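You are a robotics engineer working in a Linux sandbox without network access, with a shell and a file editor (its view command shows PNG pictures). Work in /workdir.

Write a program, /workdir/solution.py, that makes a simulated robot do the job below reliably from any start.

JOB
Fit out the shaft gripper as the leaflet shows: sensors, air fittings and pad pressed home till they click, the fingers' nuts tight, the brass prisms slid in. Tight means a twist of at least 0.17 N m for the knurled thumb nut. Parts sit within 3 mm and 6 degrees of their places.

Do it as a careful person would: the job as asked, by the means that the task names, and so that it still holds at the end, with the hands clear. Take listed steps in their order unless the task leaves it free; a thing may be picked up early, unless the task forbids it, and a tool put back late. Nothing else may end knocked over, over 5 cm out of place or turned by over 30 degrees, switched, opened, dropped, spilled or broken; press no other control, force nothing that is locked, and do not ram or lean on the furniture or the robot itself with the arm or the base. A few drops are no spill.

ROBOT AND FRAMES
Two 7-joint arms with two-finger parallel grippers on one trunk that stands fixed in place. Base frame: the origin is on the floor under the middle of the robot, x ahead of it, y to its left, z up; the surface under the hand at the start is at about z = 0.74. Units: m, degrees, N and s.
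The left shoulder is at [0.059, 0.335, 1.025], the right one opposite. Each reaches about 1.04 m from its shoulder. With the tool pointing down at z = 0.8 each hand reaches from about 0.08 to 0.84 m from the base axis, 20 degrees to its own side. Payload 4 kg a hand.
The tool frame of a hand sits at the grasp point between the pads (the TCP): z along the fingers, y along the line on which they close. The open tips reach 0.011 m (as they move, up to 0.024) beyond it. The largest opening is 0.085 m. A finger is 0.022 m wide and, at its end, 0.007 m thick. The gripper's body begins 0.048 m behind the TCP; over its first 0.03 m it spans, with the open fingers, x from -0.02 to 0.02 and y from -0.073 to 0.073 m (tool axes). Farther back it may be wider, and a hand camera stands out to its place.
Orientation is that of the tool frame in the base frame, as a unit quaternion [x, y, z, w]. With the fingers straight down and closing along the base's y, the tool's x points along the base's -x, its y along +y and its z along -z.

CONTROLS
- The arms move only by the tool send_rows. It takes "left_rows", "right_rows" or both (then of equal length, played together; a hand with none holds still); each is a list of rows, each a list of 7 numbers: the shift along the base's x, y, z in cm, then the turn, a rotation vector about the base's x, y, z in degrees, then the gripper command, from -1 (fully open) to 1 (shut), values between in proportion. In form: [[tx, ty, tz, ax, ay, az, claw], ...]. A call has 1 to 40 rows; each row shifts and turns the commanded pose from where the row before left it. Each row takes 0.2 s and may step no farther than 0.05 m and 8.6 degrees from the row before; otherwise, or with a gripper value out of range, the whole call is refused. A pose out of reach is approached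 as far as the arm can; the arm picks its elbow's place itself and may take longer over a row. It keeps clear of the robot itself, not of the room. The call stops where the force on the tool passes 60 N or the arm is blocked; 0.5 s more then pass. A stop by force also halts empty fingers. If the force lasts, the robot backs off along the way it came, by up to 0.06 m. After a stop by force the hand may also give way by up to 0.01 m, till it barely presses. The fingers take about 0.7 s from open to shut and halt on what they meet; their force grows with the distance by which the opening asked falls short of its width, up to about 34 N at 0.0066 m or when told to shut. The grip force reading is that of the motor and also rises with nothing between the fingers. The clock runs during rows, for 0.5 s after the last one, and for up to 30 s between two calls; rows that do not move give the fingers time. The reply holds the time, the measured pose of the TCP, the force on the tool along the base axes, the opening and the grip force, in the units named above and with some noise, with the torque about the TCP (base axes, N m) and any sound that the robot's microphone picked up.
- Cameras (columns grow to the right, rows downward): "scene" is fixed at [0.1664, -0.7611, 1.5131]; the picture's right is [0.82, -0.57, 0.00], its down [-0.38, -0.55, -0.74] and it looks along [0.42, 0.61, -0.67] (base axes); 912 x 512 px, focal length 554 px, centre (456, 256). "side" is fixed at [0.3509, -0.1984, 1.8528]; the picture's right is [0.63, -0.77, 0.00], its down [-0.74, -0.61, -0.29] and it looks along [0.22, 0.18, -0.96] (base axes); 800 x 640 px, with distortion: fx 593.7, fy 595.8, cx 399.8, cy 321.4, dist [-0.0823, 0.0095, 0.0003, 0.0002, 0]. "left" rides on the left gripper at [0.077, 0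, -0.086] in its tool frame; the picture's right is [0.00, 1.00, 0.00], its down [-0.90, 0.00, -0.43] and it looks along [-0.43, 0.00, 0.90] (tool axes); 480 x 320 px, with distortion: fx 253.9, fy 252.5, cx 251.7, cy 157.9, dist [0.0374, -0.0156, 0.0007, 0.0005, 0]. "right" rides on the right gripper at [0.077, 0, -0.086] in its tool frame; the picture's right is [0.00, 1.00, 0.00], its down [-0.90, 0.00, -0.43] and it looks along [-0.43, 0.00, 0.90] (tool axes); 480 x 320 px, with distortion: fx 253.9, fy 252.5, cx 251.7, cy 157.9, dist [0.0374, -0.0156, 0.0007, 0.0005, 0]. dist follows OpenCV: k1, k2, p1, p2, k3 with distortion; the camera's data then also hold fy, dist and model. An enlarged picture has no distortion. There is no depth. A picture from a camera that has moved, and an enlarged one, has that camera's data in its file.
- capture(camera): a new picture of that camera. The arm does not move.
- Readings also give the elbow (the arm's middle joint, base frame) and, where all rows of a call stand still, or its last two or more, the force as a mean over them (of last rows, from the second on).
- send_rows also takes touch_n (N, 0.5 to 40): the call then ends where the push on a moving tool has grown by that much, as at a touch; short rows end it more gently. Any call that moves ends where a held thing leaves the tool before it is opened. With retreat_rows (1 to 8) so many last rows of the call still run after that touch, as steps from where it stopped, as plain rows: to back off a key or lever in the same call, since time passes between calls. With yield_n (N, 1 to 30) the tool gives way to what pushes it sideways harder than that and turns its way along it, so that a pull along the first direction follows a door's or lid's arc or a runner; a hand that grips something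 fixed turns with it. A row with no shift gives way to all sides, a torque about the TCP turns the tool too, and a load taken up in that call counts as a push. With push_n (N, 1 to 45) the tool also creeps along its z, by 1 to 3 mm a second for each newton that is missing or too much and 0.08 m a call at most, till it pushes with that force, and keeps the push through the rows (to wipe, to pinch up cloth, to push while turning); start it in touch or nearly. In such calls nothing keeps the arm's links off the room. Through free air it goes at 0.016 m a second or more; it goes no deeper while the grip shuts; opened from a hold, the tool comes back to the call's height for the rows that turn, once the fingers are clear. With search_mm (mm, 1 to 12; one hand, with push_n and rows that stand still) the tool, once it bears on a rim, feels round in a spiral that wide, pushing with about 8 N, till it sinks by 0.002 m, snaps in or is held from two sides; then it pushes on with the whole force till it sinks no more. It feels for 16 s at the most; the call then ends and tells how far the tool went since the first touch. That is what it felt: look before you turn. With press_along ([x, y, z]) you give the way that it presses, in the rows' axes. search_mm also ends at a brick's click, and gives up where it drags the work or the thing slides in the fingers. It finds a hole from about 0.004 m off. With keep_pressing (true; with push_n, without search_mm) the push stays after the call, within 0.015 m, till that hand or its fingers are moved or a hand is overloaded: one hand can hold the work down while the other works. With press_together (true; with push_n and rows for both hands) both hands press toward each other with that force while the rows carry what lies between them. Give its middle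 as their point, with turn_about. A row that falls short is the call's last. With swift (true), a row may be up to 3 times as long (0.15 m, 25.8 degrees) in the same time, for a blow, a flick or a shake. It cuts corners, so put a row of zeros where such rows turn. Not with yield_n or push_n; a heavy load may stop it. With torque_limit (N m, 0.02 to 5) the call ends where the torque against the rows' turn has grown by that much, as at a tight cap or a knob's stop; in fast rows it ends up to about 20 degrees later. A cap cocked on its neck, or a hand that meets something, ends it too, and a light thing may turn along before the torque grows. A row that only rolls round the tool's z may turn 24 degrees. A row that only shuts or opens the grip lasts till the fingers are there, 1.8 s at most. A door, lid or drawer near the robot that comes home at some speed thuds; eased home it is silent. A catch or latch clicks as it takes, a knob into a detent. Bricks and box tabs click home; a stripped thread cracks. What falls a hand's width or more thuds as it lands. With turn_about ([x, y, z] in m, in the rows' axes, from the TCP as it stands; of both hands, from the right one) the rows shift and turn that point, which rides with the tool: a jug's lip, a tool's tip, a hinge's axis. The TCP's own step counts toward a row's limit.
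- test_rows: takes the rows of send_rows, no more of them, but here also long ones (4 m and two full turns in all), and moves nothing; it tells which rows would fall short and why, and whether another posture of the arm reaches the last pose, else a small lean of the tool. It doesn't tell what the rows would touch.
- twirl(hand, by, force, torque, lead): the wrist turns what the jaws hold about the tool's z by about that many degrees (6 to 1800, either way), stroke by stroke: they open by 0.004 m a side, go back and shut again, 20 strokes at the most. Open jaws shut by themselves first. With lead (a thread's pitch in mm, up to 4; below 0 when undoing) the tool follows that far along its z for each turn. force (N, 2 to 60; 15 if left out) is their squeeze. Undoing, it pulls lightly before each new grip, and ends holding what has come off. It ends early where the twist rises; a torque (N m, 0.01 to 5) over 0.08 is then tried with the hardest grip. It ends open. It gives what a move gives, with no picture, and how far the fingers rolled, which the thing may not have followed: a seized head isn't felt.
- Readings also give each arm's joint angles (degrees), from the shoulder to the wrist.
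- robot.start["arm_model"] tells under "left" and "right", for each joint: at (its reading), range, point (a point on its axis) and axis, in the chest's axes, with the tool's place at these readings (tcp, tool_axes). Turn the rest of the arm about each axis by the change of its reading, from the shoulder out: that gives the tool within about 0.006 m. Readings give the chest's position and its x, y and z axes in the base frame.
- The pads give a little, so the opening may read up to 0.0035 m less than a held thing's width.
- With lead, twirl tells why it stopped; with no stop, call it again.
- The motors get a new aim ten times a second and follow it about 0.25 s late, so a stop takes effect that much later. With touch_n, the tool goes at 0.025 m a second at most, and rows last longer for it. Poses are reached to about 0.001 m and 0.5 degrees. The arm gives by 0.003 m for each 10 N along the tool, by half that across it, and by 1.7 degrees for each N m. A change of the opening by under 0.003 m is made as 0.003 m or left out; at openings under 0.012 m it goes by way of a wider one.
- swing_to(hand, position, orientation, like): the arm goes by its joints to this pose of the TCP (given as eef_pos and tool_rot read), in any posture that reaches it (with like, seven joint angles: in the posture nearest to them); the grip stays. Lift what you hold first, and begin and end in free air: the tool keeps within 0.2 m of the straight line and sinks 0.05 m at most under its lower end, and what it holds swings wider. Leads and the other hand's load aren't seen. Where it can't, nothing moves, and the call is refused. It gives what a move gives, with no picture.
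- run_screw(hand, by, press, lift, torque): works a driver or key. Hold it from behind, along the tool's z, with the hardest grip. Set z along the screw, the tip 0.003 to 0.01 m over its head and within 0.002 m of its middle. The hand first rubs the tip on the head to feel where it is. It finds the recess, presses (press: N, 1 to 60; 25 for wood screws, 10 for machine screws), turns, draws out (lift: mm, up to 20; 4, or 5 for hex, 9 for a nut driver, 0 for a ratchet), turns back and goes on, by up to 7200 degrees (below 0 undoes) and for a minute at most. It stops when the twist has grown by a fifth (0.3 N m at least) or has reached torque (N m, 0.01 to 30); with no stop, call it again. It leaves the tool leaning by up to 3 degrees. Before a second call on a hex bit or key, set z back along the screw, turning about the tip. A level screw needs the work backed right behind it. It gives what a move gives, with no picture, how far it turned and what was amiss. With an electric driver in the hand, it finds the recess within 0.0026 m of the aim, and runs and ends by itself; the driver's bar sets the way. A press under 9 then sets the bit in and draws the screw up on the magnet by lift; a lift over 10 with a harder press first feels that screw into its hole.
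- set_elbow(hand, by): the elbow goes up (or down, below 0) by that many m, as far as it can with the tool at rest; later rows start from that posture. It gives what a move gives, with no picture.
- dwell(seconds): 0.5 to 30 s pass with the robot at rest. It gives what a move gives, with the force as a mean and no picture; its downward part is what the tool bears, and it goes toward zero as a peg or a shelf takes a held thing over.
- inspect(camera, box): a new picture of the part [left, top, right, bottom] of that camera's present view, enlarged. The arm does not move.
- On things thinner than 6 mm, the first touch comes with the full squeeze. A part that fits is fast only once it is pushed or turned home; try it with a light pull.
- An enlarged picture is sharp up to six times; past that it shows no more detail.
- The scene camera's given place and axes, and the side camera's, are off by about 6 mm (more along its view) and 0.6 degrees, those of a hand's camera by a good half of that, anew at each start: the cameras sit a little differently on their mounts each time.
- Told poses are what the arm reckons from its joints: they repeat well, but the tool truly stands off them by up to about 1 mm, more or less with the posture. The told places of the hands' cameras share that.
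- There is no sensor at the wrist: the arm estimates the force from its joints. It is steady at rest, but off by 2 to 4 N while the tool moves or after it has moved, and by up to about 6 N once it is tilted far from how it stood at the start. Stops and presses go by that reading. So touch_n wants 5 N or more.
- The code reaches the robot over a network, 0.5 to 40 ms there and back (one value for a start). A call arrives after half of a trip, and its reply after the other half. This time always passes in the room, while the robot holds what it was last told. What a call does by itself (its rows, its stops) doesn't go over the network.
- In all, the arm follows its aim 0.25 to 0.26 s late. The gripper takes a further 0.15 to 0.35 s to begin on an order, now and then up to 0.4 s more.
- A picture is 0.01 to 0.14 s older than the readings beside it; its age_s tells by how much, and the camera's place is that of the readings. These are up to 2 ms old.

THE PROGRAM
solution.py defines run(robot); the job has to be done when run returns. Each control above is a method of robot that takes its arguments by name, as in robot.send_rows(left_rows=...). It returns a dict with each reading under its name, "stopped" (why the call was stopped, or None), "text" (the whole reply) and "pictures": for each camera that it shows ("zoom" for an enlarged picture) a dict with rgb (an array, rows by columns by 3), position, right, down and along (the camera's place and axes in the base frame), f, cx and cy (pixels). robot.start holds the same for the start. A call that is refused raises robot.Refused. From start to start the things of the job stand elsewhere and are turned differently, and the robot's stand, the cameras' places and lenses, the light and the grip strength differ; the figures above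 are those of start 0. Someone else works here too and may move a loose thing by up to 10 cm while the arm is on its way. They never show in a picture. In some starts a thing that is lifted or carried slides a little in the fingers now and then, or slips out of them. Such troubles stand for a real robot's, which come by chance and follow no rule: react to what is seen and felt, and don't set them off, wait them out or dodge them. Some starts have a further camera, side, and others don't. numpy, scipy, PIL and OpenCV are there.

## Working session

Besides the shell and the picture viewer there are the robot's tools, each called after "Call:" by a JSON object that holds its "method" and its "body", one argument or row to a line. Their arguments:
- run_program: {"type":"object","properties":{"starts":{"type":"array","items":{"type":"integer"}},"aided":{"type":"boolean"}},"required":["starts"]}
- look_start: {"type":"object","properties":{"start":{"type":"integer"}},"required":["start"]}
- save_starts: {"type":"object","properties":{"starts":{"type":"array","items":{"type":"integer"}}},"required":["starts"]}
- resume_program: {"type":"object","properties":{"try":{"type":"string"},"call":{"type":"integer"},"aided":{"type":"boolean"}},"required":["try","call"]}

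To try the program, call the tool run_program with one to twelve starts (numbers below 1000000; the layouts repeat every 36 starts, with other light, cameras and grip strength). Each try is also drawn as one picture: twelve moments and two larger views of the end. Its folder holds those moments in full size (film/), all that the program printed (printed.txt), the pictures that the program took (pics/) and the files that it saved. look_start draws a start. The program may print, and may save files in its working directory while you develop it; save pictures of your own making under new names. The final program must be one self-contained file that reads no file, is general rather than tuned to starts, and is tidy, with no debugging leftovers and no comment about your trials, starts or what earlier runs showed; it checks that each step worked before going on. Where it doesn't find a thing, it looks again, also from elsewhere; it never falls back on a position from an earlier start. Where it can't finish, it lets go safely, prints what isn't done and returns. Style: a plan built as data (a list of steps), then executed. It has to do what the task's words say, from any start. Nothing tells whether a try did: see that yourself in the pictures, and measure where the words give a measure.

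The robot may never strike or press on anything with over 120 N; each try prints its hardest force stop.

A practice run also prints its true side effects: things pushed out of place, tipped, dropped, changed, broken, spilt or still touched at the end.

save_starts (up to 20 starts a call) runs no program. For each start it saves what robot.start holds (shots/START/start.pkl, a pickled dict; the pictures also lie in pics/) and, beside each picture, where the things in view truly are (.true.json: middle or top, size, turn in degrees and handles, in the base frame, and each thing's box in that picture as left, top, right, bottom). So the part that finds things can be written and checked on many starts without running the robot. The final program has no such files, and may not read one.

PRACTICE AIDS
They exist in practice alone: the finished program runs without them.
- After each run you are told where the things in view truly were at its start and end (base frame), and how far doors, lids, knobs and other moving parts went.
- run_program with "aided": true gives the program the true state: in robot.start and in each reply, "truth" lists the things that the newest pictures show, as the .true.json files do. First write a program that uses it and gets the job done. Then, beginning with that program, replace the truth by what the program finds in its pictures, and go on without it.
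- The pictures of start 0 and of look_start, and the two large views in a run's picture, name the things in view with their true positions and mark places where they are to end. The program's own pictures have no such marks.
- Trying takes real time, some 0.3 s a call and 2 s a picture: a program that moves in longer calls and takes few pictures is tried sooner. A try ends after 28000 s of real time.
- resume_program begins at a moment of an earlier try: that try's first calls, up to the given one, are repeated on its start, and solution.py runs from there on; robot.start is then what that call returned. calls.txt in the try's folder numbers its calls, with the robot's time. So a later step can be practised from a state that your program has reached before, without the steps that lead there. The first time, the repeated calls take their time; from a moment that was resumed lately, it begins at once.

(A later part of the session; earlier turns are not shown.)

```bash
cd /workdir; cat src/j_job.py; cat build.py
```

```text
# ---------------------------------------------------------------- carrying out the steps

ATTEMPTS = 12
DETOUR = 14.0
PUSH = {"press": 30.0, "set": 12.0, "screw": 8.0, "slide": 12.0}
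AIMS = [(0, 0), (0, 0), (1, 0), (-1, 0), (0, 1), (0, -1)]
HOME = 2 * MM
NUT_WIDTH, THREAD, PITCH, TIGHT = 24.6 * MM, 6 * MM, 1 * MM, 0.17
READINGS = 18   # of the twist, to be averaged


@dataclass
class Load:
    """A part between the jaws."""
    hand: Hand
    kind: Kind
    grasp: Grasp
    in_tool: np.ndarray

    @property
    def pose(self):
        return self.hand.pose @ self.in_tool

    @property
    def outline(self):
        return apply(self.in_tool, self.kind.shape.samples[:, :3])

    def tool_for(self, T, height=0.0):
        return raised(T @ inverse(self.in_tool), height)


class Fitter(Workplace):
    def __init__(self, robot):
        super().__init__(robot)
        self.leads = []     # where parts went missing, as (kind, place)

    def persist(self, work, *arguments):
        """Repeats a piece of work until it tells that it is done, getting clear after each mishap."""
        for _ in range(ATTEMPTS):
            try:
                if work(*arguments):
                    return True
            except self.mishaps as trouble:
                note("TROUBLE", trouble)
                print(f"Trouble: {trouble}.")
                with suppress(*self.mishaps):
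                    self.withdraw()
                if isinstance(trouble, DeadEnd):
                    break
        return False

    def advance(self, step):
        """Makes the next move toward a step; tells whether the step is then seen to be done."""
        note("STEP", step)
        if step not in self.fitted:
            move = self.choose(step)
            if move:
                self.bring(move, step)
            elif not any(self.drag_clear(thing) for thing in self.at_hand(step.kind)[0]):
                raise DeadEnd(f"no {step.kind.name} is to be had")
        if step in self.fitted and step.action == "screw":
            self.tighten(step)
        return step in self.fitted

    def review(self):
        """Takes a last look from two sides, and strikes off any part that should show in its place and does not."""
        middle, corners = apply(self.body, (0, 0, DECK_TOP * MM)), apply(self.body, BODY.corners)
        views = [self.face(middle, 0.2, roll).look(corners, 0.03) for roll in (0, 110)]
        self.follow_body(views, 3)
        for step, T in list(self.fitted.items()):
            found = refine(views, step.kind.shape, self.body @ T, ON_SEAT, (2, 1, 0.6), self.standing(but=step))
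            note("review", PLAN.index(step), round(found.score, 2), round(found.in_sight, 2), wdelta(self.body @ step.seat, found.pose)[:3])
            if found.in_sight > 0.3 and found.score < FAINT:
                del self.fitted[step]
        return True

    def stand_clear(self):
        for hand in sorted(self.hands, key=lambda hand: hand is not self.hand):
            self.park(hand)
            hand.set_opening(WIDEST)
        return True

    def lost(self, kind, place, how):
        self.leads.append((kind, place))
        return Trouble(f"the {kind.name} {how}")

    def withdraw(self):
        """Lets go of whatever a hand holds, after setting it down, and lifts the hand clear."""
        for hand in self.hands:
            if hand.holds:
                hand.feel(raised(hand.pose, TABLE_Z + 0.02 - hand.pose[2, 3]))
                hand.set_opening(hand.opening + RELEASE_GAP)
            if hand.pose[2, 3] < 0.92:
                hand.move(*(hand.eased(backed(hand.pose, height)) for height in (0.02, 0.05)))

    # -- choosing

    def at_hand(self, kind):
        """The loose parts of a kind, the surest first, and how many more are needed."""
        wanted = sum(step.kind is kind and step not in self.fitted for step in PLAN)
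        things = sorted((t for t in self.loose if t.kind is kind), key=lambda t: -t.score)[:wanted]
        return things, wanted - len(things)

    def choose(self, step):
        """The next move toward a step, if there is one: a part to its seat, or else to a better place or attitude."""
        while self.leads:
            kind, place = self.leads.pop()
            if self.at_hand(kind)[1]:
                self.search(kind, place)
        seats = [self.body @ step.seat @ turn for turn in step.kind.alike]
        while True:
            things, missing = self.at_hand(step.kind)
            for group in ([t for t in things if t.fallen], things):
                move = Transfer(np.inf)
                for thing in (t for t in group if t.upright):
                    move = plan_transfer(self.hands, thing, seats, self.room(but=thing), best=move)
                for thing in group if move.cost > 2 * DETOUR else ():
                    move = self.plan_aside(thing, self.room(but=thing), seats, move)
                move = (self.make_way(step, move.thing) or move) if move.hand else self.uncover(group)
                if move:
                    return move
            if not missing or not self.search(step.kind, self.body[:3, 3]):
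                return None

    def plan_aside(self, thing, room, seats=None, best=Transfer(np.inf)):
        """The easiest way to stand a thing on a clear spot, turned to suit the seats, or at least to lay it there."""
        kind, spot = thing.kind, flat(*self.clear_spot(thing, room), 0)
        for rank, rest in enumerate(rests_of(kind)[:1 if thing.upright else None]):
            goals = spot @ np.array(all_round(rest, 30))
            onward = np.full(len(goals), DETOUR)
            if rank:
                onward += 100 + 10 * rank + 2 * max(tilt_of(rest) - 90, 0) + 25 * goals[:, 0, 2]
            elif seats:
                ahead = [plan_transfer(self.hands, Thing(kind, T), seats, room).cost for T in goals[:1 if kind.round else None]]
                onward += np.minimum(ahead, np.inf if thing.upright else 40)
            if onward.min() < best.cost:
                best = plan_transfer(self.hands, thing, goals, room, onward, best)
        return best

    def uncover(self, things):
        """A move that takes a neighbour away from parts that cannot be got at."""
        for thing in things:
            for other in sorted(self.loose, key=lambda t: norm(t.middle - thing.middle))[1:]:
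                if norm(other.middle - thing.middle) < thing.kind.shape.radius + other.kind.shape.radius + 0.02:
                    move = self.plan_aside(other, self.room(but=other))
                    if move.hand:
                        note("UNCOVER", other.kind.name)
                        return move
        return None

    def make_way(self, step, chosen):
        """A move that gets a loose part away from the body if the step's part would shut it in."""
        near = [t for t in self.loose if t is not chosen and norm(t.middle - (self.body @ step.seat)[:3, 3]) < 0.2]
        fixed = [(BODY, self.body)] + [(s.kind.shape, self.body @ s.seat) for s in (*self.fitted, step)]
        before, after = Room(self.foreign, fixed[:-1]), Room(self.foreign, fixed)
        for thing in near:
            if self.plan_aside(thing, after).cost > self.plan_aside(thing, before).cost + 20:
                move = self.plan_aside(thing, self.room(but=thing))
                if move.hand:
                    note("MAKE WAY", thing.kind.name)
                    return move
        return None

    # -- taking and putting down

    def bring(self, move, step):
        in_body = inverse(self.body) @ move.goal
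        load = self.take(move)
        try:
            if not move.to_seat:
                return self.set_down(load, move.goal)
            clicked = self.insert(load, step, in_body)
        except self.mishaps as trouble:
            if not load.hand.holds:
                raise self.lost(load.kind, load.pose[:3, 3], "slipped out of the jaws") from trouble
            note("GIVE UP", trouble)
            move.hand.shunned.append(move.goal @ move.grasp.tool)
            self.set_down(load, move.start)
            self.refind_body()
            raise
        self.release(load)
        self.confirm(step, clicked)

    def take(self, move):
        hand, thing, grasp, shape = move.hand, move.thing, move.grasp, move.thing.kind.shape
        note("take", hand.name, "cost", round(move.cost), "lean", round(180 - tilt_of(move.start @ grasp.tool)), round(180 - tilt_of(move.goal @ grasp.tool)), grasp.grip.across, grasp.grip.at, grasp.grip.aside, thing.middle, "seat" if move.to_seat else move.goal[:3, 3])
        self.use(hand)
        hand.set_opening(grasp.width + grasp.gap, wait=False)
        hand.shunned.append(move.start @ grasp.tool)
        self.travel(hand, hand.eased(backed(move.start @ grasp.tool, LOOK_HEIGHT)))
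        view, covers = hand.look(apply(move.start, shape.corners), 0.01), self.standing(but=thing)
        nearby = recognise(view, shape, [move.start], thing.middle, 0.008, covers)
        found = best_of(refine([view], shape, T, ON_BENCH, CLOSING_IN, covers) for T in (move.start, nearby.pose))
        note("pre", view.n, round(found.score, 2), wdelta(move.start, found.pose))
        if found.score < FAINT:
            self.loose.remove(thing)
            raise self.lost(thing.kind, thing.middle, "is no longer where it was")
        thing.pose = found.pose
        tool = found.pose @ grasp.tool
        hand.move(hand.eased(backed(tool, LOOK_HEIGHT - 0.01)))
        short = hand.feel(hand.eased(backed(tool, 0.02)), tool)
        if short > 0.002:
            raise Trouble("the jaws met something on the way down")
        hand.set_opening(0)
        self.loose.remove(thing)
        if abs(hand.opening - grasp.width) > 0.003:
            hand.set_opening(max(hand.opening, grasp.width) + grasp.gap)
            raise self.lost(thing.kind, thing.middle, "is not between the jaws")
        hand.shunned.pop()
        off = inverse(hand.pose) @ tool
        centred = pose(off[:3, 3] * (1, 0, 1), turn_between(np.eye(4), off) * (0, 1, 0))
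        load = Load(hand, thing.kind, grasp, centred @ inverse(grasp.tool))
        self.watch(load, [0])
        return load

    def watch(self, load, slides=range(-4, 13, 2)):
        """Looks how the part sits in the jaws now; slides (mm) are how far down it may have gone."""
        hand, shape, covers = load.hand, load.kind.shape, self.standing()
        if not hand.holds:
            raise Trouble(f"the {load.kind.name} is not in the jaws")
        view = hand.look(apply(load.pose, shape.corners), 0.008)
        tries = [(refine([view], shape, raised(load.pose, -slide * MM), (3e-4, 2e-4, 1e-3 if slide else 2e-4, 0.1, 0.2, 0.1),
                         (0.8, 0.5, 0.4), covers, hand.pose), 0.05 * bool(slide)) for slide in slides]
        found = max(tries, key=lambda t: t[0].score - t[1])[0]
        swung = refine([view], shape, found.pose, (0.002, 2e-4, 0.002, 0.1, 3, 0.1), CLOSING_IN, covers, hand.pose)
        note("watch", view.n, round(found.score, 2), wdelta(load.pose, found.pose)[:3], round(swung.score, 2), hand.opening)
        keep("held", view.n, load.kind.name, load.in_tool)
        found = swung if swung.score > found.score + 0.15 else found
        if found.score > PASSABLE:
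            load.in_tool = inverse(hand.pose) @ found.pose

    def release(self, load):
        hand = load.hand
        hand.set_opening(load.grasp.width + RELEASE_GAP)
        hand.move(*(hand.eased(backed(hand.pose, height)) for height in (0.015, 0.035)))

    def set_down(self, load, goal):
        hand = load.hand
        self.travel(hand, hand.eased(load.tool_for(goal, 0.03)), load.outline)
        self.watch(load)
        hand.move(hand.eased(load.tool_for(goal, 0.02)))
        hand.feel(load.tool_for(goal, -0.002), touch=5)
        note("down", wdelta(goal, load.pose))
        self.enter(Thing(load.kind, goal))
        self.release(load)

    def drag_clear(self, thing):
        """Draws a part that cannot be gripped into the open, with the shut jaws on it; tells whether it could."""
        drag = plan_drag(self.hands, thing, self.room(but=thing))
        if drag:
            hand, tool, way = drag
            note("DRAG", thing.kind.name, hand.name, thing.middle, round(tilt_of(thing.pose)), thing.pose[:2, 2], "by", way[:2], "lean", round(180 - tilt_of(tool)))
            self.use(hand)
            hand.shunned.append(tool)
            hand.set_opening(0)
            self.travel(hand, hand.eased(raised(tool, 0.02)))
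            self.loose.remove(thing)
            self.leads.append((thing.kind, thing.middle + way))
            if hand.feel(raised(tool, -0.006)) > MM:
                bearing = raised(hand.pose, -0.002)
                hand.feel(bearing, hand.eased(shifted(bearing, way)), touch=18)
            note("dragged", wdelta(tool, hand.pose)[:3], hand.force)
            hand.move(hand.eased(raised(hand.pose, 0.03)))
        return bool(drag)

    # -- seating

    def insert(self, load, step, in_body):
        """Brings the held part over its seat and down as far as it goes; tells whether it clicked."""
        hand, lead_in = load.hand, load.kind.lead_in * MM
        end = THREAD if step.action == "screw" else load.grasp.let_go

        def seat():
            return self.body @ self.play(step) @ in_body

        def sight(margin, reach):
            self.watch(load)
            view, covers = hand.look(seat()[:3, 3], margin), [(load.kind.shape, load.pose)]
            seen = self.follow_body([view], reach, covers)
            self.follow_finger(view, step, covers)
            return seen

        self.travel(hand, load.tool_for(seat(), lead_in + 0.02), load.outline, descend=False)
        if not sight(0.09, 5) and not self.follow_body([hand.look()], 12, [(load.kind.shape, load.pose)]):
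            raise Trouble("the body is no longer where it was")
        hand.move(hand.eased(load.tool_for(seat(), lead_in + 0.015)), load.tool_for(seat(), lead_in + 0.005))
        for aim in AIMS:
            sight(0.055, 1.5)
            target = shifted(seat(), np.r_[aim, 0] * MM)
            hand.settle_at(load.tool_for(target, lead_in + 0.002))
            free, clicks = hand.force, hand.clicks
            note("miss", wdelta(target, load.pose), free)
            if hand.feel(load.tool_for(target, end - 0.004)) > 0.005 or step.action == "press":
                hand.press(PUSH[step.action], load.tool_for(target, end - 0.005)[2, 3], free)
            note("at", wdelta(target, load.pose), hand.force)
            if step.action == "press" and hand.clicks > clicks:
                return True
            if step.action == "press" or (load.pose - target)[2, 3] > end + HOME:
                self.watch(load, range(-20, 13, 2))
            if (load.pose - target)[2, 3] < (lead_in - 0.004 if step.action == "press" else end + HOME):
                return False
            hand.move(raised(hand.pose, 0.004), load.tool_for(target, lead_in + 0.005))
        raise Trouble(f"the {load.kind.name} does not go in")

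    def finger_under(self, step):
        return next((s for s in self.fitted if step.kind is PRISMS and np.allclose(s.seat @ PRISM_IN_FINGER, step.seat)), None)

    def play(self, step):
        """How far the finger that takes a step's part stands off its own seat."""
        finger = self.finger_under(step)
        return self.fitted[finger] @ inverse(finger.seat) if finger else np.eye(4)

    def follow_finger(self, view, step, covers):
        finger = self.finger_under(step)
        if finger:
            found = refine([view], FINGER, self.body @ self.fitted[finger], (5e-4, 5e-4, 1e-5, 1e-3, 1e-3, 1),
                           (1.5, 1, 0.6, 0.4), self.standing(but=finger) + covers)
            note("finger", round(found.score, 2), delta(self.body @ step.seat, found.pose @ PRISM_IN_FINGER)[[0, 1, 5]])
            if found.score > LIKELY:
                self.fitted[finger] = inverse(self.body) @ found.pose

    def inspect(self, step, heights=(0, 4, 8, 12)):
        """Where a step's part is, if it is seen over its seat, from where the hand is or else from elsewhere."""
        shape = step.kind.shape
        for roll in (None, 60, -60):
            seat = self.body @ self.play(step) @ step.seat
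            if roll is not None:
                self.follow_body([self.face(apply(seat, shape.middle), 0.1, roll).look()], 12)
            view = self.hand.look(apply(seat, shape.corners), 0.015)
            found = best_of(refine([view], shape, raised(seat, height * MM), ON_SEAT, CLOSING_IN, self.standing(but=step))
                            for height in heights)
            note("check", view.n, round(found.score, 2), delta(seat, found.pose))
            if found.score > LIKELY:
                return found.pose, (found.pose - seat)[2, 3]
        self.fitted.pop(step, None)
        raise self.lost(step.kind, seat[:3, 3], "is not on its seat")

    def confirm(self, step, clicked):
        """Makes sure that a part that was let go is home, and pushes it there if it is not."""
        end = THREAD * (step.action == "screw")
        seen, height = self.inspect(step)
        if (step.action == "press" and not clicked) or (step.action == "slide" and height > HOME):
            clicked = self.push_home(step, seen) and step.action == "press"
            seen, height = self.inspect(step)
        if height > end + 1.5 * HOME and not clicked:
            self.enter(Thing(step.kind, seen))
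            raise Trouble(f"the {step.kind.name} stands {height / MM:.0f} mm above its seat")
        self.fitted[step] = raised(inverse(self.body) @ seen, end - height)

    def push_home(self, step, seen):
        """Presses on top of a part with the shut jaws; tells whether it clicked."""
        hand = self.hand
        touching = tips_on(hand.pose, apply(seen, step.kind.shape.corners[:, 2].max() * UP))
        hand.move(hand.eased(raised(touching, 0.01)))
        hand.set_opening(0)
        free, clicks = hand.force, hand.clicks
        deepest = raised(touching, (self.body @ step.seat - seen)[2, 3] - 0.004)
        hand.feel(hand.eased(touching), deepest)
        hand.press(1.2 * PUSH[step.action], deepest[2, 3], free)
        note("pushed", wdelta(deepest, hand.pose))
        hand.move(hand.eased(raised(touching, 0.03)))
        hand.set_opening(0.045)
        return hand.clicks > clicks

    # -- the nuts

    def tighten(self, step):
        """Runs a nut down its stud and turns on, till the twist is felt and the nut is seen to be down."""
        hand, stroke = plan_stroke(self.hands, self.body @ step.seat, self.room(but=step))
        if not hand:
            raise Trouble("no hand can turn the nut")
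        stroke, middle = inverse(self.body) @ stroke, len(stroke) // 2
        height = (self.fitted[step] - step.seat)[2, 3]
        self.use(hand)
        hand.set_opening(NUT_WIDTH + PICK_GAP, wait=False)
        self.travel(hand, hand.eased(raised(self.body @ stroke[middle], 0.03)))
        self.follow_body([hand.look((self.body @ step.seat)[:3, 3], 0.07)], 3)
        stroke = self.body @ stroke
        note("stroke", hand.name, len(stroke), round(180 - tilt_of(stroke[0])))
        hand.move(hand.eased(raised(stroke[middle], height + 0.012)), *(raised(T, height) for T in stroke[middle::-1]))
        twist = self.turn_nut(hand, stroke, height)
        hand.set_opening(NUT_WIDTH + RELEASE_GAP)
        hand.move(*stroke[:middle + 1], *(hand.eased(raised(stroke[middle], up)) for up in (0.015, 0.035)))
        _, height = self.inspect(step, (0, 3, 6))
        self.fitted[step] = raised(step.seat, np.clip(height, 0, THREAD))
        if height > HOME or twist < TIGHT:
            raise Trouble("the nut is not tight")
        print(f"Screwed a nut {step.place} with a twist of {twist:.2f} N m.")

    def turn_nut(self, hand, stroke, height):
        """Turns a nut briskly down from a height, then slowly on until it resists; tells the twist that it took."""
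        lead, twists = PITCH * norm(turn_between(stroke[0], stroke[-1])) / 360, []
        while len(twists) < READINGS or (len(twists) < 3 * READINGS and np.mean(twists[-READINGS:]) < TIGHT):
            hand.set_opening(0)
            if abs(hand.opening - NUT_WIDTH) > 0.003:
                return 0.0
            if height > -0.1 * MM:
                self.brisk_stroke(hand, stroke, lead)
                height -= lead
            else:
                twists += list(self.slow_stroke(hand, stroke) - self.slow_stroke(hand, stroke))
        note("twists", np.mean(np.reshape(twists, (-1, len(stroke) - 1)), axis=1))
        return np.mean(twists[-READINGS:])

    @staticmethod
    def brisk_stroke(hand, stroke, lead):
        """Turns the hand through a stroke, bearing down lightly, opens it and goes back, ending lower by lead."""
        forth = [stroke[0], *(raised(T, -0.0015) for T in stroke[1:])]
        hand.play(steps_along(forth))
        hand.set_opening(NUT_WIDTH + RELEASE_GAP)
        hand.play(steps_along([forth[-1], *(raised(T, -lead) for T in stroke[-2::-1])]))

    @staticmethod
    def slow_stroke(hand, stroke):
        """Turns the hand through a stroke, opens it and goes back.

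        Tells the torques against the turn on the way, each the mean of the reading and of what the arm's give shows.
        """
        torques = []
        for here, there in zip(stroke, stroke[1:]):
            hand.play(steps_along([here, there], turn_pace=1.3))
            torques.append((hand.torque[2] + turn_between(there, hand.pose)[2] / GIVE) / 2)
        hand.set_opening(NUT_WIDTH + RELEASE_GAP)
        hand.play(steps_along(stroke[::-1]))
        return np.array(torques)


def run(robot):
    fitter, done = Fitter(robot), []
    if fitter.persist(fitter.survey):
        done = list(itertools.takewhile(lambda step: fitter.persist(fitter.advance, step), PLAN))
        fitter.persist(fitter.review)
    fitter.persist(fitter.stand_clear)
    undone = [step for step in PLAN if step not in done or step not in fitter.fitted]
    for step in undone:
        print(f"Not done: {step}.")
    if not undone:
        print("The shaft gripper is fitted out.")
import sys,glob,re
src=''.join(open(f).read() for f in sorted(glob.glob('/workdir/src/[a-y]_*.py')))
if len(sys.argv)>1:
    out=src+open('/workdir/dev/hook.py').read()+''.join(open(f'/workdir/dev/{a}.py').read() for a in sys.argv[1:])
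else:
    out=''.join(l for l in src.splitlines(True) if not re.match(r'\s*(note|keep)\(',l))
    assert not re.search(r'\b(note|keep|wdelta|delta)\(|\.n\b',out), re.findall(r'.*(?:\b(?:note|keep|wdelta|delta)\(|\.n\b).*',out)
open('/workdir/solution.py','w').write(out)
import builtins,dis
g={}; code=compile(out,'solution.py','exec'); import types; m=types.ModuleType('solution'); sys.modules['solution']=m; exec(code,m.__dict__)
def walk(c):
    for i in dis.get_instructions(c):
        if i.opname=='LOAD_GLOBAL' and i.argval not in m.__dict__ and not hasattr(builtins,i.argval): print('UNDEFINED',i.argval,c.co_name)
    for k in c.co_consts:
        if hasattr(k,'co_code'): walk(k)
walk(code)
for a in sorted(set(re.findall(r'(?:self|hand|load|fitter|room|view|grasp|thing|kind|move|step|found)\.(\w+)',out))):
    if not re.search(r'def %s\b|self\.%s\b[^=\n]*= |^    %s: '%(a,a,a),out,re.M) and a not in('n','mean','min','max','sum'): print('attr?',a)
print(len(out.splitlines()),'lines')
```

```bash
cd /workdir; python build.py; dev/L 027 '|TROUBLE|DRAG|dragged' | cut -c1-220 | head -150
```

```text
2086 lines
== 027_start72
91 TROUBLE the pad slipped out of the jaws
113 STUDY 70 2 [.631 -.129 .817] 0 .72 1.0
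151 TROUBLE the sensor slipped out of the jaws
175 STUDY 93 3 [.633 -.154 .819] 0 .66 1.0
211 TROUBLE the sensor slipped out of the jaws
236 STUDY 117 2 [.636 -.413 .767] 7 .38 .82
245 STUDY 120 3 [.631 -.192 .825] 0 .57 .79
278 TROUBLE the throttle valve slipped out of the jaws
352 TROUBLE the throttle valve slipped out of the jaws
373 STUDY 170 2 [.549 -.105 .789] 0 .69 .44
373 TROUBLE no throttle valve is to be had
373 FAILED 4 fallen left ['throttle valve'] missing 0
382 TROUBLE the silencer slipped out of the jaws
406 STUDY 186 2 [.562 -.174 .792] 0 .8 .98
433 STEPDONE 5 fallen left ['throttle valve'] missing 0
442 TROUBLE the silencer slipped out of the jaws
501 STEPDONE 6 fallen left ['throttle valve'] missing 0
510 TROUBLE the finger slipped out of the jaws
531 STUDY 227 2 [.565 -.062 .811] 168 .31 .83
545 STUDY 233 1 [.572 .096 .754] 90 .6 1.0
575 STEPDONE 7 fallen left ['throttle valve'] missing 0
584 TROUBLE the finger slipped out of the jaws
619 STEPDONE 8 fallen left ['throttle valve'] missing 0
629 TROUBLE the finger slipped out of the jaws
646 STUDY 267 2 [.645 .2 .787] 0 .74 .96
663 STEPDONE 9 fallen left ['throttle valve'] missing 0
673 TROUBLE the finger slipped out of the jaws
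693 STUDY 287 2 [0 0 .776] 0 .0 .0
717 STUDY 300 1 [.519 .015 .77] 90 .69 1.0
746 STEPDONE 10 fallen left ['throttle valve'] missing 0
755 TROUBLE the thumb nut slipped out of the jaws
792 STEPDONE 11 fallen left ['throttle valve'] missing 0
801 TROUBLE the thumb nut slipped out of the jaws
822 TROUBLE the thumb nut is no longer where it was
856 STEPDONE 12 fallen left ['throttle valve'] missing 0
866 TROUBLE the thumb nut slipped out of the jaws
890 STUDY 364 2 [.607 -.166 .846] 95 .3 .5
899 STUDY 367 2 [.677 -.156 .81] 99 .3 .66
908 STUDY 370 2 [.586 -.106 .819] 72 .31 .63
929 STUDY 381 1 [.589 -.151 .799] 91 .28 .66
938 STUDY 384 1 [.549 -.107 .783] 173 .15 .39
955 STUDY 392 2 [.576 -.12 .792] 102 .28 .84
964 STUDY 395 1 [.565 -.118 .817] 95 .25 .97
973 STUDY 398 2 [.577 -.1 .81] 86 .33 .72
1027 STUDY 432 1 [.595 -.167 .844] 180 .36 .29
1036 STUDY 435 1 [.631 -.091 .829] 90 .32 .88
1063 STUDY 452 3 [.631 -.192 .817] 172 .53 .33
1072 STUDY 455 1 [.667 -.145 .812] 79 .28 .81
1081 STUDY 458 2 [0 0 .752] 0 .0 .0
1099 STUDY 467 3 [.631 -.067 .804] 176 .61 .15
1108 STUDY 470 2 [0 0 .752] 0 .0 .0
1117 STUDY 473 2 [0 0 .752] 0 .0 .0
1132 STUDY 481 1 [0 0 .752] 0 .0 .0
1213 STOPPED  2 (left hand): the force on the tool passed its limit at 72 N (the readings are from after the stop)
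1213 GIVE UP the left arm stopped:  2 (left hand): the force on the tool passed its limit at 72 N (the readings are from after the stop)
1223 TROUBLE the left arm stopped:  2 (left hand): the force on the tool passed its limit at 72 N (the readings are from after the stop)
1261 STOPPED  1 (left hand): the arm was blocked
1265 STEPDONE 13 fallen left ['throttle valve'] missing 1
1292 STUDY 540 2 [.678 -.167 .844] 88 .33 .55
1301 STUDY 543 2 [.607 -.165 .842] 100 .35 .51
1310 STUDY 546 2 [.577 -.151 .796] 102 .33 .81
1336 STUDY 560 1 [.589 -.151 .8] 92 .3 .68
1345 STUDY 563 1 [.563 -.12 .791] 74 .25 .75
1365 STUDY 574 2 [.561 -.105 .798] 76 .35 .72
1374 STUDY 577 2 [.577 -.093 .795] 102 .5 .57
1374 TROUBLE no thumb nut is to be had
1374 FAILED 14 fallen left ['throttle valve', 'thumb nut'] missing 0
1383 TROUBLE the prism slipped out of the jaws
1421 STEPDONE 15 fallen left ['throttle valve', 'thumb nut'] missing 0
1430 TROUBLE the prism slipped out of the jaws
1515 STEPDONE 16 fallen left ['throttle valve', 'thumb nut'] missing 0
1524 TROUBLE the prism slipped out of the jaws
1550 STEPDONE 17 fallen left ['throttle valve', 'thumb nut'] missing 0
1559 TROUBLE the prism slipped out of the jaws
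1583 STEPDONE 18 fallen left ['throttle valve', 'thumb nut'] missing 0
== 027_start73
84 GIVE UP dropped
94 TROUBLE dropped
135 TROUBLE the sensor slipped out of the jaws
151 STUDY 68 3 [.636 .211 .801] 90 .57 .91
151 DRAG sensor left [.636 .211 .801] 90 [-.525 .851] by [0 .03] lean 0
155 dragged [-.7 30.4 -.2] [-2.5 2.5 1]
173 STUDY 75 3 [.635 .213 .803] 96 .53 .95
221 TROUBLE the sensor slipped out of the jaws
243 STUDY 97 3 [.641 .015 .818] 0 .68 1.0
280 TROUBLE the throttle valve slipped out of the jaws
311 STUDY 121 2 [.543 .074 .789] 0 .8 1.0
349 TROUBLE the throttle valve slipped out of the jaws
371 TROUBLE the throttle valve is no longer where it was
416 TROUBLE the silencer slipped out of the jaws
472 TROUBLE the silencer slipped out of the jaws
502 STUDY 177 2 [.687 -.094 .785] 0 .09 1.0
511 STUDY 180 2 [.689 -.15 .785] 0 .09 1.0
528 STUDY 189 2 [.543 -.019 .757] 116 .7 1.0
528 DRAG silencer right [.543 -.019 .757] 116 [-.22 -.869] by [-.029 .008] lean 0
533 dragged [-28.7 7.5 .1] [1.3 .8 .5]
556 STUDY 202 2 [.704 -.142 .779] 0 .06 .84
565 STUDY 205 2 [.686 -.094 .784] 0 .09 .88
585 STUDY 214 1 [.529 -.018 .756] 119 .82 1.0
647 TROUBLE the finger slipped out of the jaws
663 STUDY 236 3 [.673 .114 .839] 90 .77 .98
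663 DRAG finger left [.673 .114 .839] 90 [.047 -.999] by [-.029 -.008] lean 0
667 dragged [-28.7 -7.6 -2.6] [-.5 -.8 -2.1]
686 STUDY 245 2 [.669 .116 .837] 82 .79 1.0
729 TROUBLE the finger slipped out of the jaws
746 STUDY 265 2 [.676 .446 .75] 137 .62 .99
760 TROUBLE the finger is no longer where it was
792 TROUBLE the finger slipped out of the jaws
825 TROUBLE the finger slipped out of the jaws
869 TROUBLE the thumb nut slipped out of the jaws
875 DRAG thumb nut left [.692 .45 .752] 90 [.026 1] by [-.008 .029] lean 0
879 dragged [-6.8 29.7 -.9] [-3 1.3 1.8]
924 TROUBLE the thumb nut slipped out of the jaws
928 DRAG thumb nut left [.725 .306 .753] 90 [.185 -.983] by [-.026 -.015] lean 0
932 dragged [-25.1 -14.9 -1.5] [-2.5 .6 2.8]
978 TROUBLE the thumb nut slipped out of the jaws
1032 TROUBLE the thumb nut is not between the jaws
1046 TROUBLE the thumb nut slipped out of the jaws
1066 STUDY 368 2 [0 0 .752] 0 .0 .0
1075 STUDY 371 3 [.654 .078 .856] 99 .4 .49
1088 STUDY 377 1 [.606 .259 .76] 146 .54 1.0
1092 TROUBLE the jaws met something on the way down
1146 TROUBLE the prism slipped out of the jaws
1221 TROUBLE the prism slipped out of the jaws
1236 STUDY 427 2 [.657 .111 .806] 90 .69 .79
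1255 STEPDONE 16 fallen left ['prism'] missing 0
1265 TROUBLE the prism slipped out of the jaws
1301 STEPDONE 17 fallen left ['prism'] missing 0
1301 TROUBLE no prism is to be had
1302 FAILED 18 fallen left ['prism'] missing 0
== 027_start74
96 TROUBLE the pad slipped out of the jaws
113 STUDY 69 1 [.632 .071 .814] 0 .6 1.0
149 TROUBLE the sensor slipped out of the jaws
166 STUDY 84 2 [.626 .107 .81] 56 .75 .96
212 GIVE UP dropped
222 TROUBLE dropped
225 TROUBLE the sensor is no longer where it was
241 UNCOVER prism
312 TROUBLE the throttle valve slipped out of the jaws
345 STUDY 146 2 [.562 -.013 .787] 0 .67 .9
395 TROUBLE the throttle valve slipped out of the jaws
411 STUDY 164 3 [.659 .07 .799] 90 .63 .98
473 TROUBLE the silencer slipped out of the jaws
481 DRAG silencer left [.585 -.106 .749] 92 [.117 -.992] by [-.026 .015] lean 0
486 dragged [-25.7 15.6 -.6] [.4 -2 3.9]
511 TROUBLE it found no way there; nothing moved
545 TROUBLE the silencer slipped out of the jaws
611 TROUBLE the finger slipped out of the jaws
```

```bash
cd /workdir; cat src/g_plan.py src/h_bench.py
```

```text
# ---------------------------------------------------------------- the plan

ACROSS = {"x": (0, 0, 90), "y": (0, 0, 0), "z": (90, 0, 0)}


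@dataclass(frozen=True)
class Grip:
    """A way to hold a part, in mm."""
    at: tuple                   # the part's point between the pads
    width: float
    beyond: float               # how far the tips reach past that point
    across: str = "y"           # the part's axis along which the jaws close
    cost: float = 0.0
    stays_above: float = 0.0    # the height over the seat below which the jaws have no room
    aside: float = 0.0          # how far off the pads' middle the point is


def pinches(across, width, *points):
    """Grips with the very tips, for a part that has fallen; the first point is the best."""
    return tuple(Grip(at, width, 3.5, across, 10 + 2 * i + 0.5 * abs(aside), aside=aside)
                 for i, at in enumerate(points) for aside in (-7, 0, 7))


@dataclass(frozen=True, eq=False)
class Kind:
    name: str
    shape: Shape
    colour: str
    patch: float        # the least area of that colour that it shows, m^2
    alike: tuple        # the turns that leave it as it was
    falls: tuple        # the sides on which it can lie, the handiest first
    lead_in: float      # how far above its seat it meets its pin, socket or slot, mm
    grips: tuple        # those with which it can be seated
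    pinches: tuple

    @property
    def round(self):
        return self.alike is ROUND


@dataclass(frozen=True, eq=False)
class Step:
    action: str         # "press", "set", "screw" or "slide"
    kind: Kind
    place: str
    seat: np.ndarray    # the part's pose in the body's frame

    def __str__(self):
        return f"{self.action} a {self.kind.name} {self.place}"


ROUND = tuple(all_round(np.eye(4), 15))
EITHER_END_UP = (np.eye(4), pose((0, 0, 36 * MM), (180, 0, 0)))
ON_SIDE_OR_HEAD = ((1, 0, 0), (0, 0, 1))

PADS = Kind("pad", PAD, "red", 1e-4, ROUND, ON_SIDE_OR_HEAD, 13.5,
            (Grip((0, 0, 15), 24, 9), Grip((0, 0, 21), 24, 8, cost=5)),
            pinches("y", 24, (0, 0, 14), (0, 0, 22), (0, 0, 6)) + pinches("y", 18, (0, 0, 36)) + pinches("z", 44, (0, 0, 22)))
SENSORS = Kind("sensor", SENSOR, "orange", 4e-5, ROUND, ON_SIDE_OR_HEAD, 18,
               (Grip((0, 0, 39), 12, 14), Grip((0, 0, 43), 12, 9, cost=5)),
               pinches("y", 12, (0, 0, 30), (0, 0, 44), (0, 0, 10)) + pinches("z", 54, (0, 0, 27)))
VALVES = Kind("throttle valve", VALVE, "blue", 6e-5, ROUND, ON_SIDE_OR_HEAD, 12,
              (Grip((0, 0, 14), 19, 9), Grip((0, 0, 18), 19, 7, cost=5)),
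              pinches("y", 19, (0, 0, 12), (0, 0, 19), (0, 0, 5)) + pinches("y", 11.4, (0, 0, 31))
              + pinches("z", 36, (0, 0, 18)))
SILENCERS = Kind("silencer", SILENCER, "brown", 1e-4, ROUND, ((1, 0, 0.04), (0, 0, 1)), 12,
                 (Grip((0, 0, 28), 17, 10), Grip((0, 0, 30), 17, 8, cost=3)),
                 pinches("y", 17, (0, 0, 26), (0, 0, 33)) + pinches("y", 19, (0, 0, 7)) + pinches("z", 41, (0, 0, 20.5)))
FINGERS = Kind("finger", FINGER, "metal", 2e-4, (np.eye(4),),
               ((0, 1, 0), (0, -1, 0), (1, 0, 0), (-0.57, 0, -0.82), (-0.684, 0, 0.729)), 22,
               (Grip((29, 0, 56), 29.6, 12), Grip((28.8, 0, 54), 20, 10, "x")),
               pinches("y", 29.6, *((x, 0, z) for x, z in ((29, 30), (29, 46), (27, 10), (8, 6), (30, 62), (-12, 6), (-30, 6))))
               + pinches("x", 20, *((28.8, y, z) for y in (0, -8, 8) for z in (42, 26, 54)))
               + pinches("z", 12.1, *((x, y, 6.05) for x in (-8, -28) for y in (0, -8, 8))))
NUTS = Kind("thumb nut", NUT, "black", 2e-4, ROUND, ((0.92, 0, -0.39), *ON_SIDE_OR_HEAD), 10,
            (Grip((0, 0, 18.5), 24.6, 7), Grip((0, 0, 20), 24.6, 4, cost=5)),
            pinches("y", 24.6, (0, 0, 18.5)) + pinches("y", 13.6, (0, 0, 6)) + pinches("z", 24, (0, 0, 12)))
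PRISMS = Kind("prism", PRISM, "brass", 2.5e-4, EITHER_END_UP, ((1, 0, 0), (-1, 0, 0), (0, 1, 0), (-0.5, 0.87, 0)), 36,
              (Grip((10.5, 0, 28), 29.6, 9), Grip((0, 0, 31.5), 24.5, 5, "x", cost=28, stays_above=36)),
              pinches("y", 29.6, (1, 0, 18), (4, 0, 26), (8, 0, 31)) + pinches("x", 24.5, (0, 0, 32), (0, -4, 32), (0, 4, 32))
              + pinches("z", 36, (3, 0, 18), (5, 8, 18)))


def on_body(x, y, z, yaw=0.0):
    return flat(x * MM, y * MM, z * MM, yaw)


SIDES = {"left": 1, "right": -1}
SLIDES = {f"{row} {side}": on_body(x, y * 71.0, SLIDE_TOP, -90 * y)
          for row, x in (("back", ROW), ("front", -ROW)) for side, y in SIDES.items()}
NUT_ON_FINGER, PRISM_IN_FINGER = on_body(-22, 0, 12.1), on_body(41.4, 0, 36.2)

PLAN = [
    Step("press", PADS, "onto the middle pin", on_body(0, 0, 52.5)),
    *(Step("press", SENSORS, f"into the {side} socket", on_body(0, y * SOCKET, 56.5)) for side, y in SIDES.items()),
    *(Step("press", VALVES, f"onto the inner {side} nipple", on_body(NIPPLE, y * 25, MANIFOLD_TOP))
      for side, y in SIDES.items()),
    *(Step("press", SILENCERS, f"onto the outer {side} nipple", on_body(NIPPLE, y * 75, MANIFOLD_TOP))
      for side, y in SIDES.items()),
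    *(Step("set", FINGERS, f"on the {name} slide", slide) for name, slide in SLIDES.items()),
    *(Step("screw", NUTS, f"onto the {name} stud", slide @ NUT_ON_FINGER) for name, slide in SLIDES.items()),
    *(Step("slide", PRISMS, f"into the {name} finger", slide @ PRISM_IN_FINGER) for name, slide in SLIDES.items()),
]
KINDS = (FINGERS, PRISMS, PADS, VALVES, SILENCERS, NUTS, SENSORS)


# ---------------------------------------------------------------- what stands on the bench, and the room round it

@dataclass(eq=False)
class Thing:
    kind: Kind
    pose: np.ndarray
    score: float = 1.0
    seen_from: float = 0.0      # the camera's distance when the pose was measured

    @property
    def middle(self):
        return apply(self.pose, self.kind.shape.middle)

    @property
    def upright(self):
        return any(tilt_of(self.pose @ turn) < 1 for turn in self.kind.alike)

    @property
    def fallen(self):
        return not self.upright or self.middle[2] > TABLE_Z + self.kind.shape.middle[2] + 0.01


@cache
def rests_of(kind):
    """The poses in which a part rests on the bench with its middle over the origin: upright, then fallen."""
    rests = []
    for down in (-UP, *kind.falls):
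        T = pose(rotvec=least_turn(np.array(down), -UP))
        lowest = apply(T, kind.shape.corners)[:, 2].min()
        rests.append(shifted(T, (*-apply(T, kind.shape.middle)[:2], TABLE_Z - lowest)))
    return rests


MAP_FROM, MAP_SIZE, COARSE = np.array([0.1, -0.8]), (1100, 1600), 4
MARGINS = (1, 3, 6, 12)
CRAMPED = (25.0, 8.0, 2.0, 0.0)


@cache
def coarse_grid():
    cells = np.stack(np.meshgrid(*[np.arange(COARSE / 2, n, COARSE) for n in MAP_SIZE], indexing="ij"), axis=-1)
    return np.dstack([MAP_FROM + cells * MM, np.full(cells.shape[:2], TABLE_Z)])


def bare_and_foreign(overviews, known):
    """Which cells of the bench were seen bare, and how high whatever else stands there is taken to be.

    overviews lists pictures with their maps of green.
    """
    grid = coarse_grid()
    bare, other = np.zeros((2, *grid.shape[:2]), bool)
    for view, green_map in overviews:
        pixels = view.project(grid)
        seen = view.inside(pixels) & (lookup(np.float32(view.covered(known)), pixels) < 0.01)
        green = lookup(green_map, pixels) > 0.4
        bare |= seen & green
        other |= seen & ~green
    foreign = cv2.morphologyEx(np.uint8(other & ~bare), cv2.MORPH_OPEN, np.ones((3, 3)))
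    return bare, np.minimum(0.033 + 1.8 * depth_inside(foreign) * COARSE * MM, 0.28) * foreign


class Room:
    """The heights of things over the bench, cell by cell of 1 mm, also widened by each of the MARGINS."""

    def __init__(self, foreign, things):
        self.heights = grown = cv2.resize(np.float32(foreign), None, fx=COARSE, fy=COARSE, interpolation=cv2.INTER_NEAREST)
        for shape, T in things:
            for solid in shape.solids:
                self._add(solid, T)
        self.widened = []
        for margin in range(1, MARGINS[-1] + 1):
            grown = cv2.dilate(grown, cv2.getStructuringElement(cv2.MORPH_CROSS if margin % 2 else cv2.MORPH_RECT, (3, 3)))
            if margin in MARGINS:
                self.widened.append(grown)

    def _add(self, solid, T):
        cells = self._cells(apply(T, solid.corners))
        (i0, j0), (i1, j1) = cells.min(0), cells.max(0) + 1
        floor = np.dstack([MAP_FROM + np.mgrid[i0:i1, j0:j1].transpose(1, 2, 0) * MM, np.full((i1 - i0, j1 - j0), TABLE_Z)])
        slope = solid.planes[:, :3] @ T[2, :3]
        slope[np.abs(slope) < 1e-6] = 1e-6
        rise = (0.3 * MM - apply(inverse(T), floor) @ solid.planes[:, :3].T - solid.planes[:, 3]) / slope
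        top, bottom = rise[..., slope > 0].min(-1), rise[..., slope < 0].max(-1)
        self.heights[i0:i1, j0:j1] = np.maximum(self.heights[i0:i1, j0:j1], np.where(top > bottom, top, 0))

    @staticmethod
    def _cells(points):
        return np.clip(np.round((points[:, :2] - MAP_FROM) / MM).astype(int), 0, np.array(MAP_SIZE) - 1)

    def _depth(self, heights, points, margin):
        below = heights[tuple(self._cells(points).T)]
        headroom = np.where(below > 0, min(margin, 3), min(margin - 1, 1)) * MM
        return float((TABLE_Z + below + headroom - points[:, 2]).max())

    def blocks(self, points):
        return self._depth(self.heights, points, 0) > 0

    def lift_needed(self, points):
        return self._depth(self.widened[-1], points, MARGINS[-1])

    def crowding(self, point):
        """By how many mm things rise above a point, as a mean over the 4 cm round it."""
        i, j = np.maximum(self._cells(point[None])[0] - 40, 0)
        return float(np.maximum(TABLE_Z + self.heights[i:i + 81, j:j + 81] - point[2], 0).mean() / MM)

    def cost(self, points):
        """Nothing where the points are well clear, more the tighter it is, infinite where they would touch."""
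        cost = np.inf
        for heights, margin, cramped in zip(self.widened, MARGINS, CRAMPED):
            if self._depth(heights, points, margin) > 0:
                break
            cost = cramped
        return cost


# ---------------------------------------------------------------- choosing a hand and a grasp

PICK_GAP, RELEASE_GAP = 0.010, 0.006
LOOK_HEIGHT, DRAG = 0.05, 0.03


@dataclass(eq=False)
class Grasp:
    tool: np.ndarray    # in the part's frame
    grip: Grip
    gap: float          # how much wider than the part the jaws are as they come

    @property
    def width(self):
        return self.grip.width * MM

    @cached_property
    def let_go(self):
        """How far above its seat the part is when the jaws have to open."""
        if not self.grip.stays_above:
            return 0.0
        return (self.grip.stays_above + 3.5) * MM - apply(self.tool, jaws_outline(self.width))[:, 2].min()

    def cramping(self, room, tool, gap):
        """How tight it is at a tool pose for the hand, which opens by a gap there."""
        if room.blocks(apply(tool, jaws_outline(self.width))):
            return np.inf
        return room.cost(apply(tool, hand_outline(self.width + gap)))


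@cache
def grasps_of(kind, for_seating):
    """Each grip of a kind, with the hand pitched to any angle about the line on which the jaws close."""
    grasps = []
    for grip in kind.grips if for_seating else kind.grips + kind.pinches:
        near = hand_outline((grip.width + 3) * MM)
        near = near[near[:, 2] > -0.07]
        step, gap = (5, PICK_GAP) if grip in kind.grips else (10, RELEASE_GAP)
        for flip, pitch in itertools.product((0, 180), range(0, 360, step)):
            tool = (pose(np.array(grip.at) * MM, ACROSS[grip.across]) @ flat(0, 0, 0, flip) @ pose(rotvec=(0, pitch, 0))
                    @ pose((grip.aside * MM, 0, grip.beyond * MM - tip_depth(grip.width * MM))))
            if kind.shape.distance(apply(tool, near)).min() > 0:
                grasps.append(Grasp(tool, grip, gap))
    return grasps


@dataclass
class Transfer:
    cost: float
    hand: Hand = None
    thing: Thing = None
    grasp: Grasp = None
    start: np.ndarray = None
    goal: np.ndarray = None
    to_seat: bool = False


def cheapest(costs, extra, limit):
    """The index with the least costs[i] + extra(i) under a limit, and that sum; extra is asked as seldom as can be."""
    best = None
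    for i in np.argsort(costs):
        if costs[i] >= limit:
            break
        cost = costs[i] + extra(i)
        if cost < limit:
            best, limit = i, cost
    return best, np.inf if best is None else limit


def plan_transfer(hands, thing, goals, room, onward=None, best=Transfer(np.inf)):
    """The easiest way to take a thing and put it at one of the goals, or the best so far if none is easier.

    The goals are seats, unless onward tells for each what it would cost to go on from there.
    """
    to_seat = onward is None
    grasps = grasps_of(thing.kind, to_seat)
    tools = np.array([g.tool for g in grasps])[:, None]
    starts, goals = thing.pose @ np.array(thing.kind.alike), np.array(goals)
    for hand in hands:
        pick_effort = hand.effort(starts @ tools, 0.02)
        put_effort = np.full((len(grasps), len(goals)), np.inf)
        able = np.isfinite(pick_effort).any(1)
        put_effort[able] = (1.5 * hand.effort(goals @ tools[able], (thing.kind.lead_in + 6) * MM) if to_seat
                            else 0.5 * hand.effort(goals @ tools[able], 0.02) + onward)
        least = pick_effort.min(1) + put_effort.min(1) + [g.grip.cost for g in grasps]
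        for g in np.argsort(least):
            if least[g] >= best.cost:
                break
            grasp, limit = grasps[g], best.cost - grasps[g].grip.cost

            def at_pick(i):
                tool = starts[i] @ grasp.tool
                sight = np.linspace(thing.middle, (backed(tool, LOOK_HEIGHT) @ CAMERA_MOUNT)[:3, 3], 40)[3:]
                return grasp.cramping(room, tool, grasp.gap) + 12 * room.blocks(sight)

            def at_put(j):
                return grasp.cramping(room, raised(goals[j] @ grasp.tool, to_seat * grasp.let_go), RELEASE_GAP)

            i, pick = cheapest(pick_effort[g], at_pick, limit - put_effort[g].min())
            j, put = cheapest(put_effort[g], at_put, limit - pick if i is not None else -1)
            if j is not None:
                best = Transfer(grasp.grip.cost + pick + put, hand, thing, grasp, starts[i], goals[j], to_seat)
    return best


def tips_on(tool, point):
    """A tool pose, shifted so that the shut jaws rest on a point."""
    tips = apply(tool, jaws_outline(0.0))
    return shifted(tool, point - tips[tips[:, 2] < tips[:, 2].min() + MM].mean(0))


def plan_drag(hands, thing, room):
    """A hand, its pose with the shut jaws on top of a thing, and the shift that draws the thing into the open."""
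    skin = apply(thing.pose, thing.kind.shape.skin[0][:, :3])
    upper, from_middle = skin[skin[:, 2] > thing.middle[2]], np.linalg.norm((skin - thing.middle)[:, :2], axis=1)
    top = skin[np.argmax(skin[:, 2] - 0.5 * from_middle)]
    tools = np.array([tips_on(T, top) for lean in (0, 15, 30, 45) for spin in all_round(DOWN, 45)
                      for T in all_round(turned(spin, (0, lean, 0)), 30)])
    ways = [DRAG * T[:3, 0] for T in all_round(np.eye(4), 15)]
    for way in sorted(ways, key=lambda way: room.crowding(thing.middle + way) + 10 * norm(thing.middle + way)):
        if not any(room.blocks(upper + share * way) for share in (0.3, 0.5, 0.7, 1)):
            swept = cache(lambda i: max(room.cost(apply(tools[i], hand_outline(0.0)) + s * way) for s in (0, 0.5, 1)))
            (i, _), hand = min(((cheapest(hand.effort(tools, 0.02), swept, np.inf), hand) for hand in hands),
                               key=lambda choice: choice[0][1])
            if i is not None:
                return hand, tools[i], way
    return None


def plan_stroke(hands, seat, room):
    """The hand and its tool poses, in turning order, for a long and easy stroke that runs a nut down."""
    best = (np.inf, None, None)
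    for grasp in (g for g in grasps_of(NUTS, True) if tilt_of(g.tool) > 140):
        tools = seat @ np.array(ROUND[::-1]) @ grasp.tool
        cramping = np.array([grasp.cramping(room, T, RELEASE_GAP) for T in tools])
        for hand in hands:
            costs = 2 * hand.effort(tools, 0.012) + cramping + grasp.grip.cost
            for first, length in itertools.product(range(-len(tools), 0), range(2, 9)):
                stroke = np.arange(first, first + length + 1)
                best = min(best, (costs[stroke].mean() + 60 / length, hand, tools[stroke]), key=lambda b: b[0])
    return best[1:]
```

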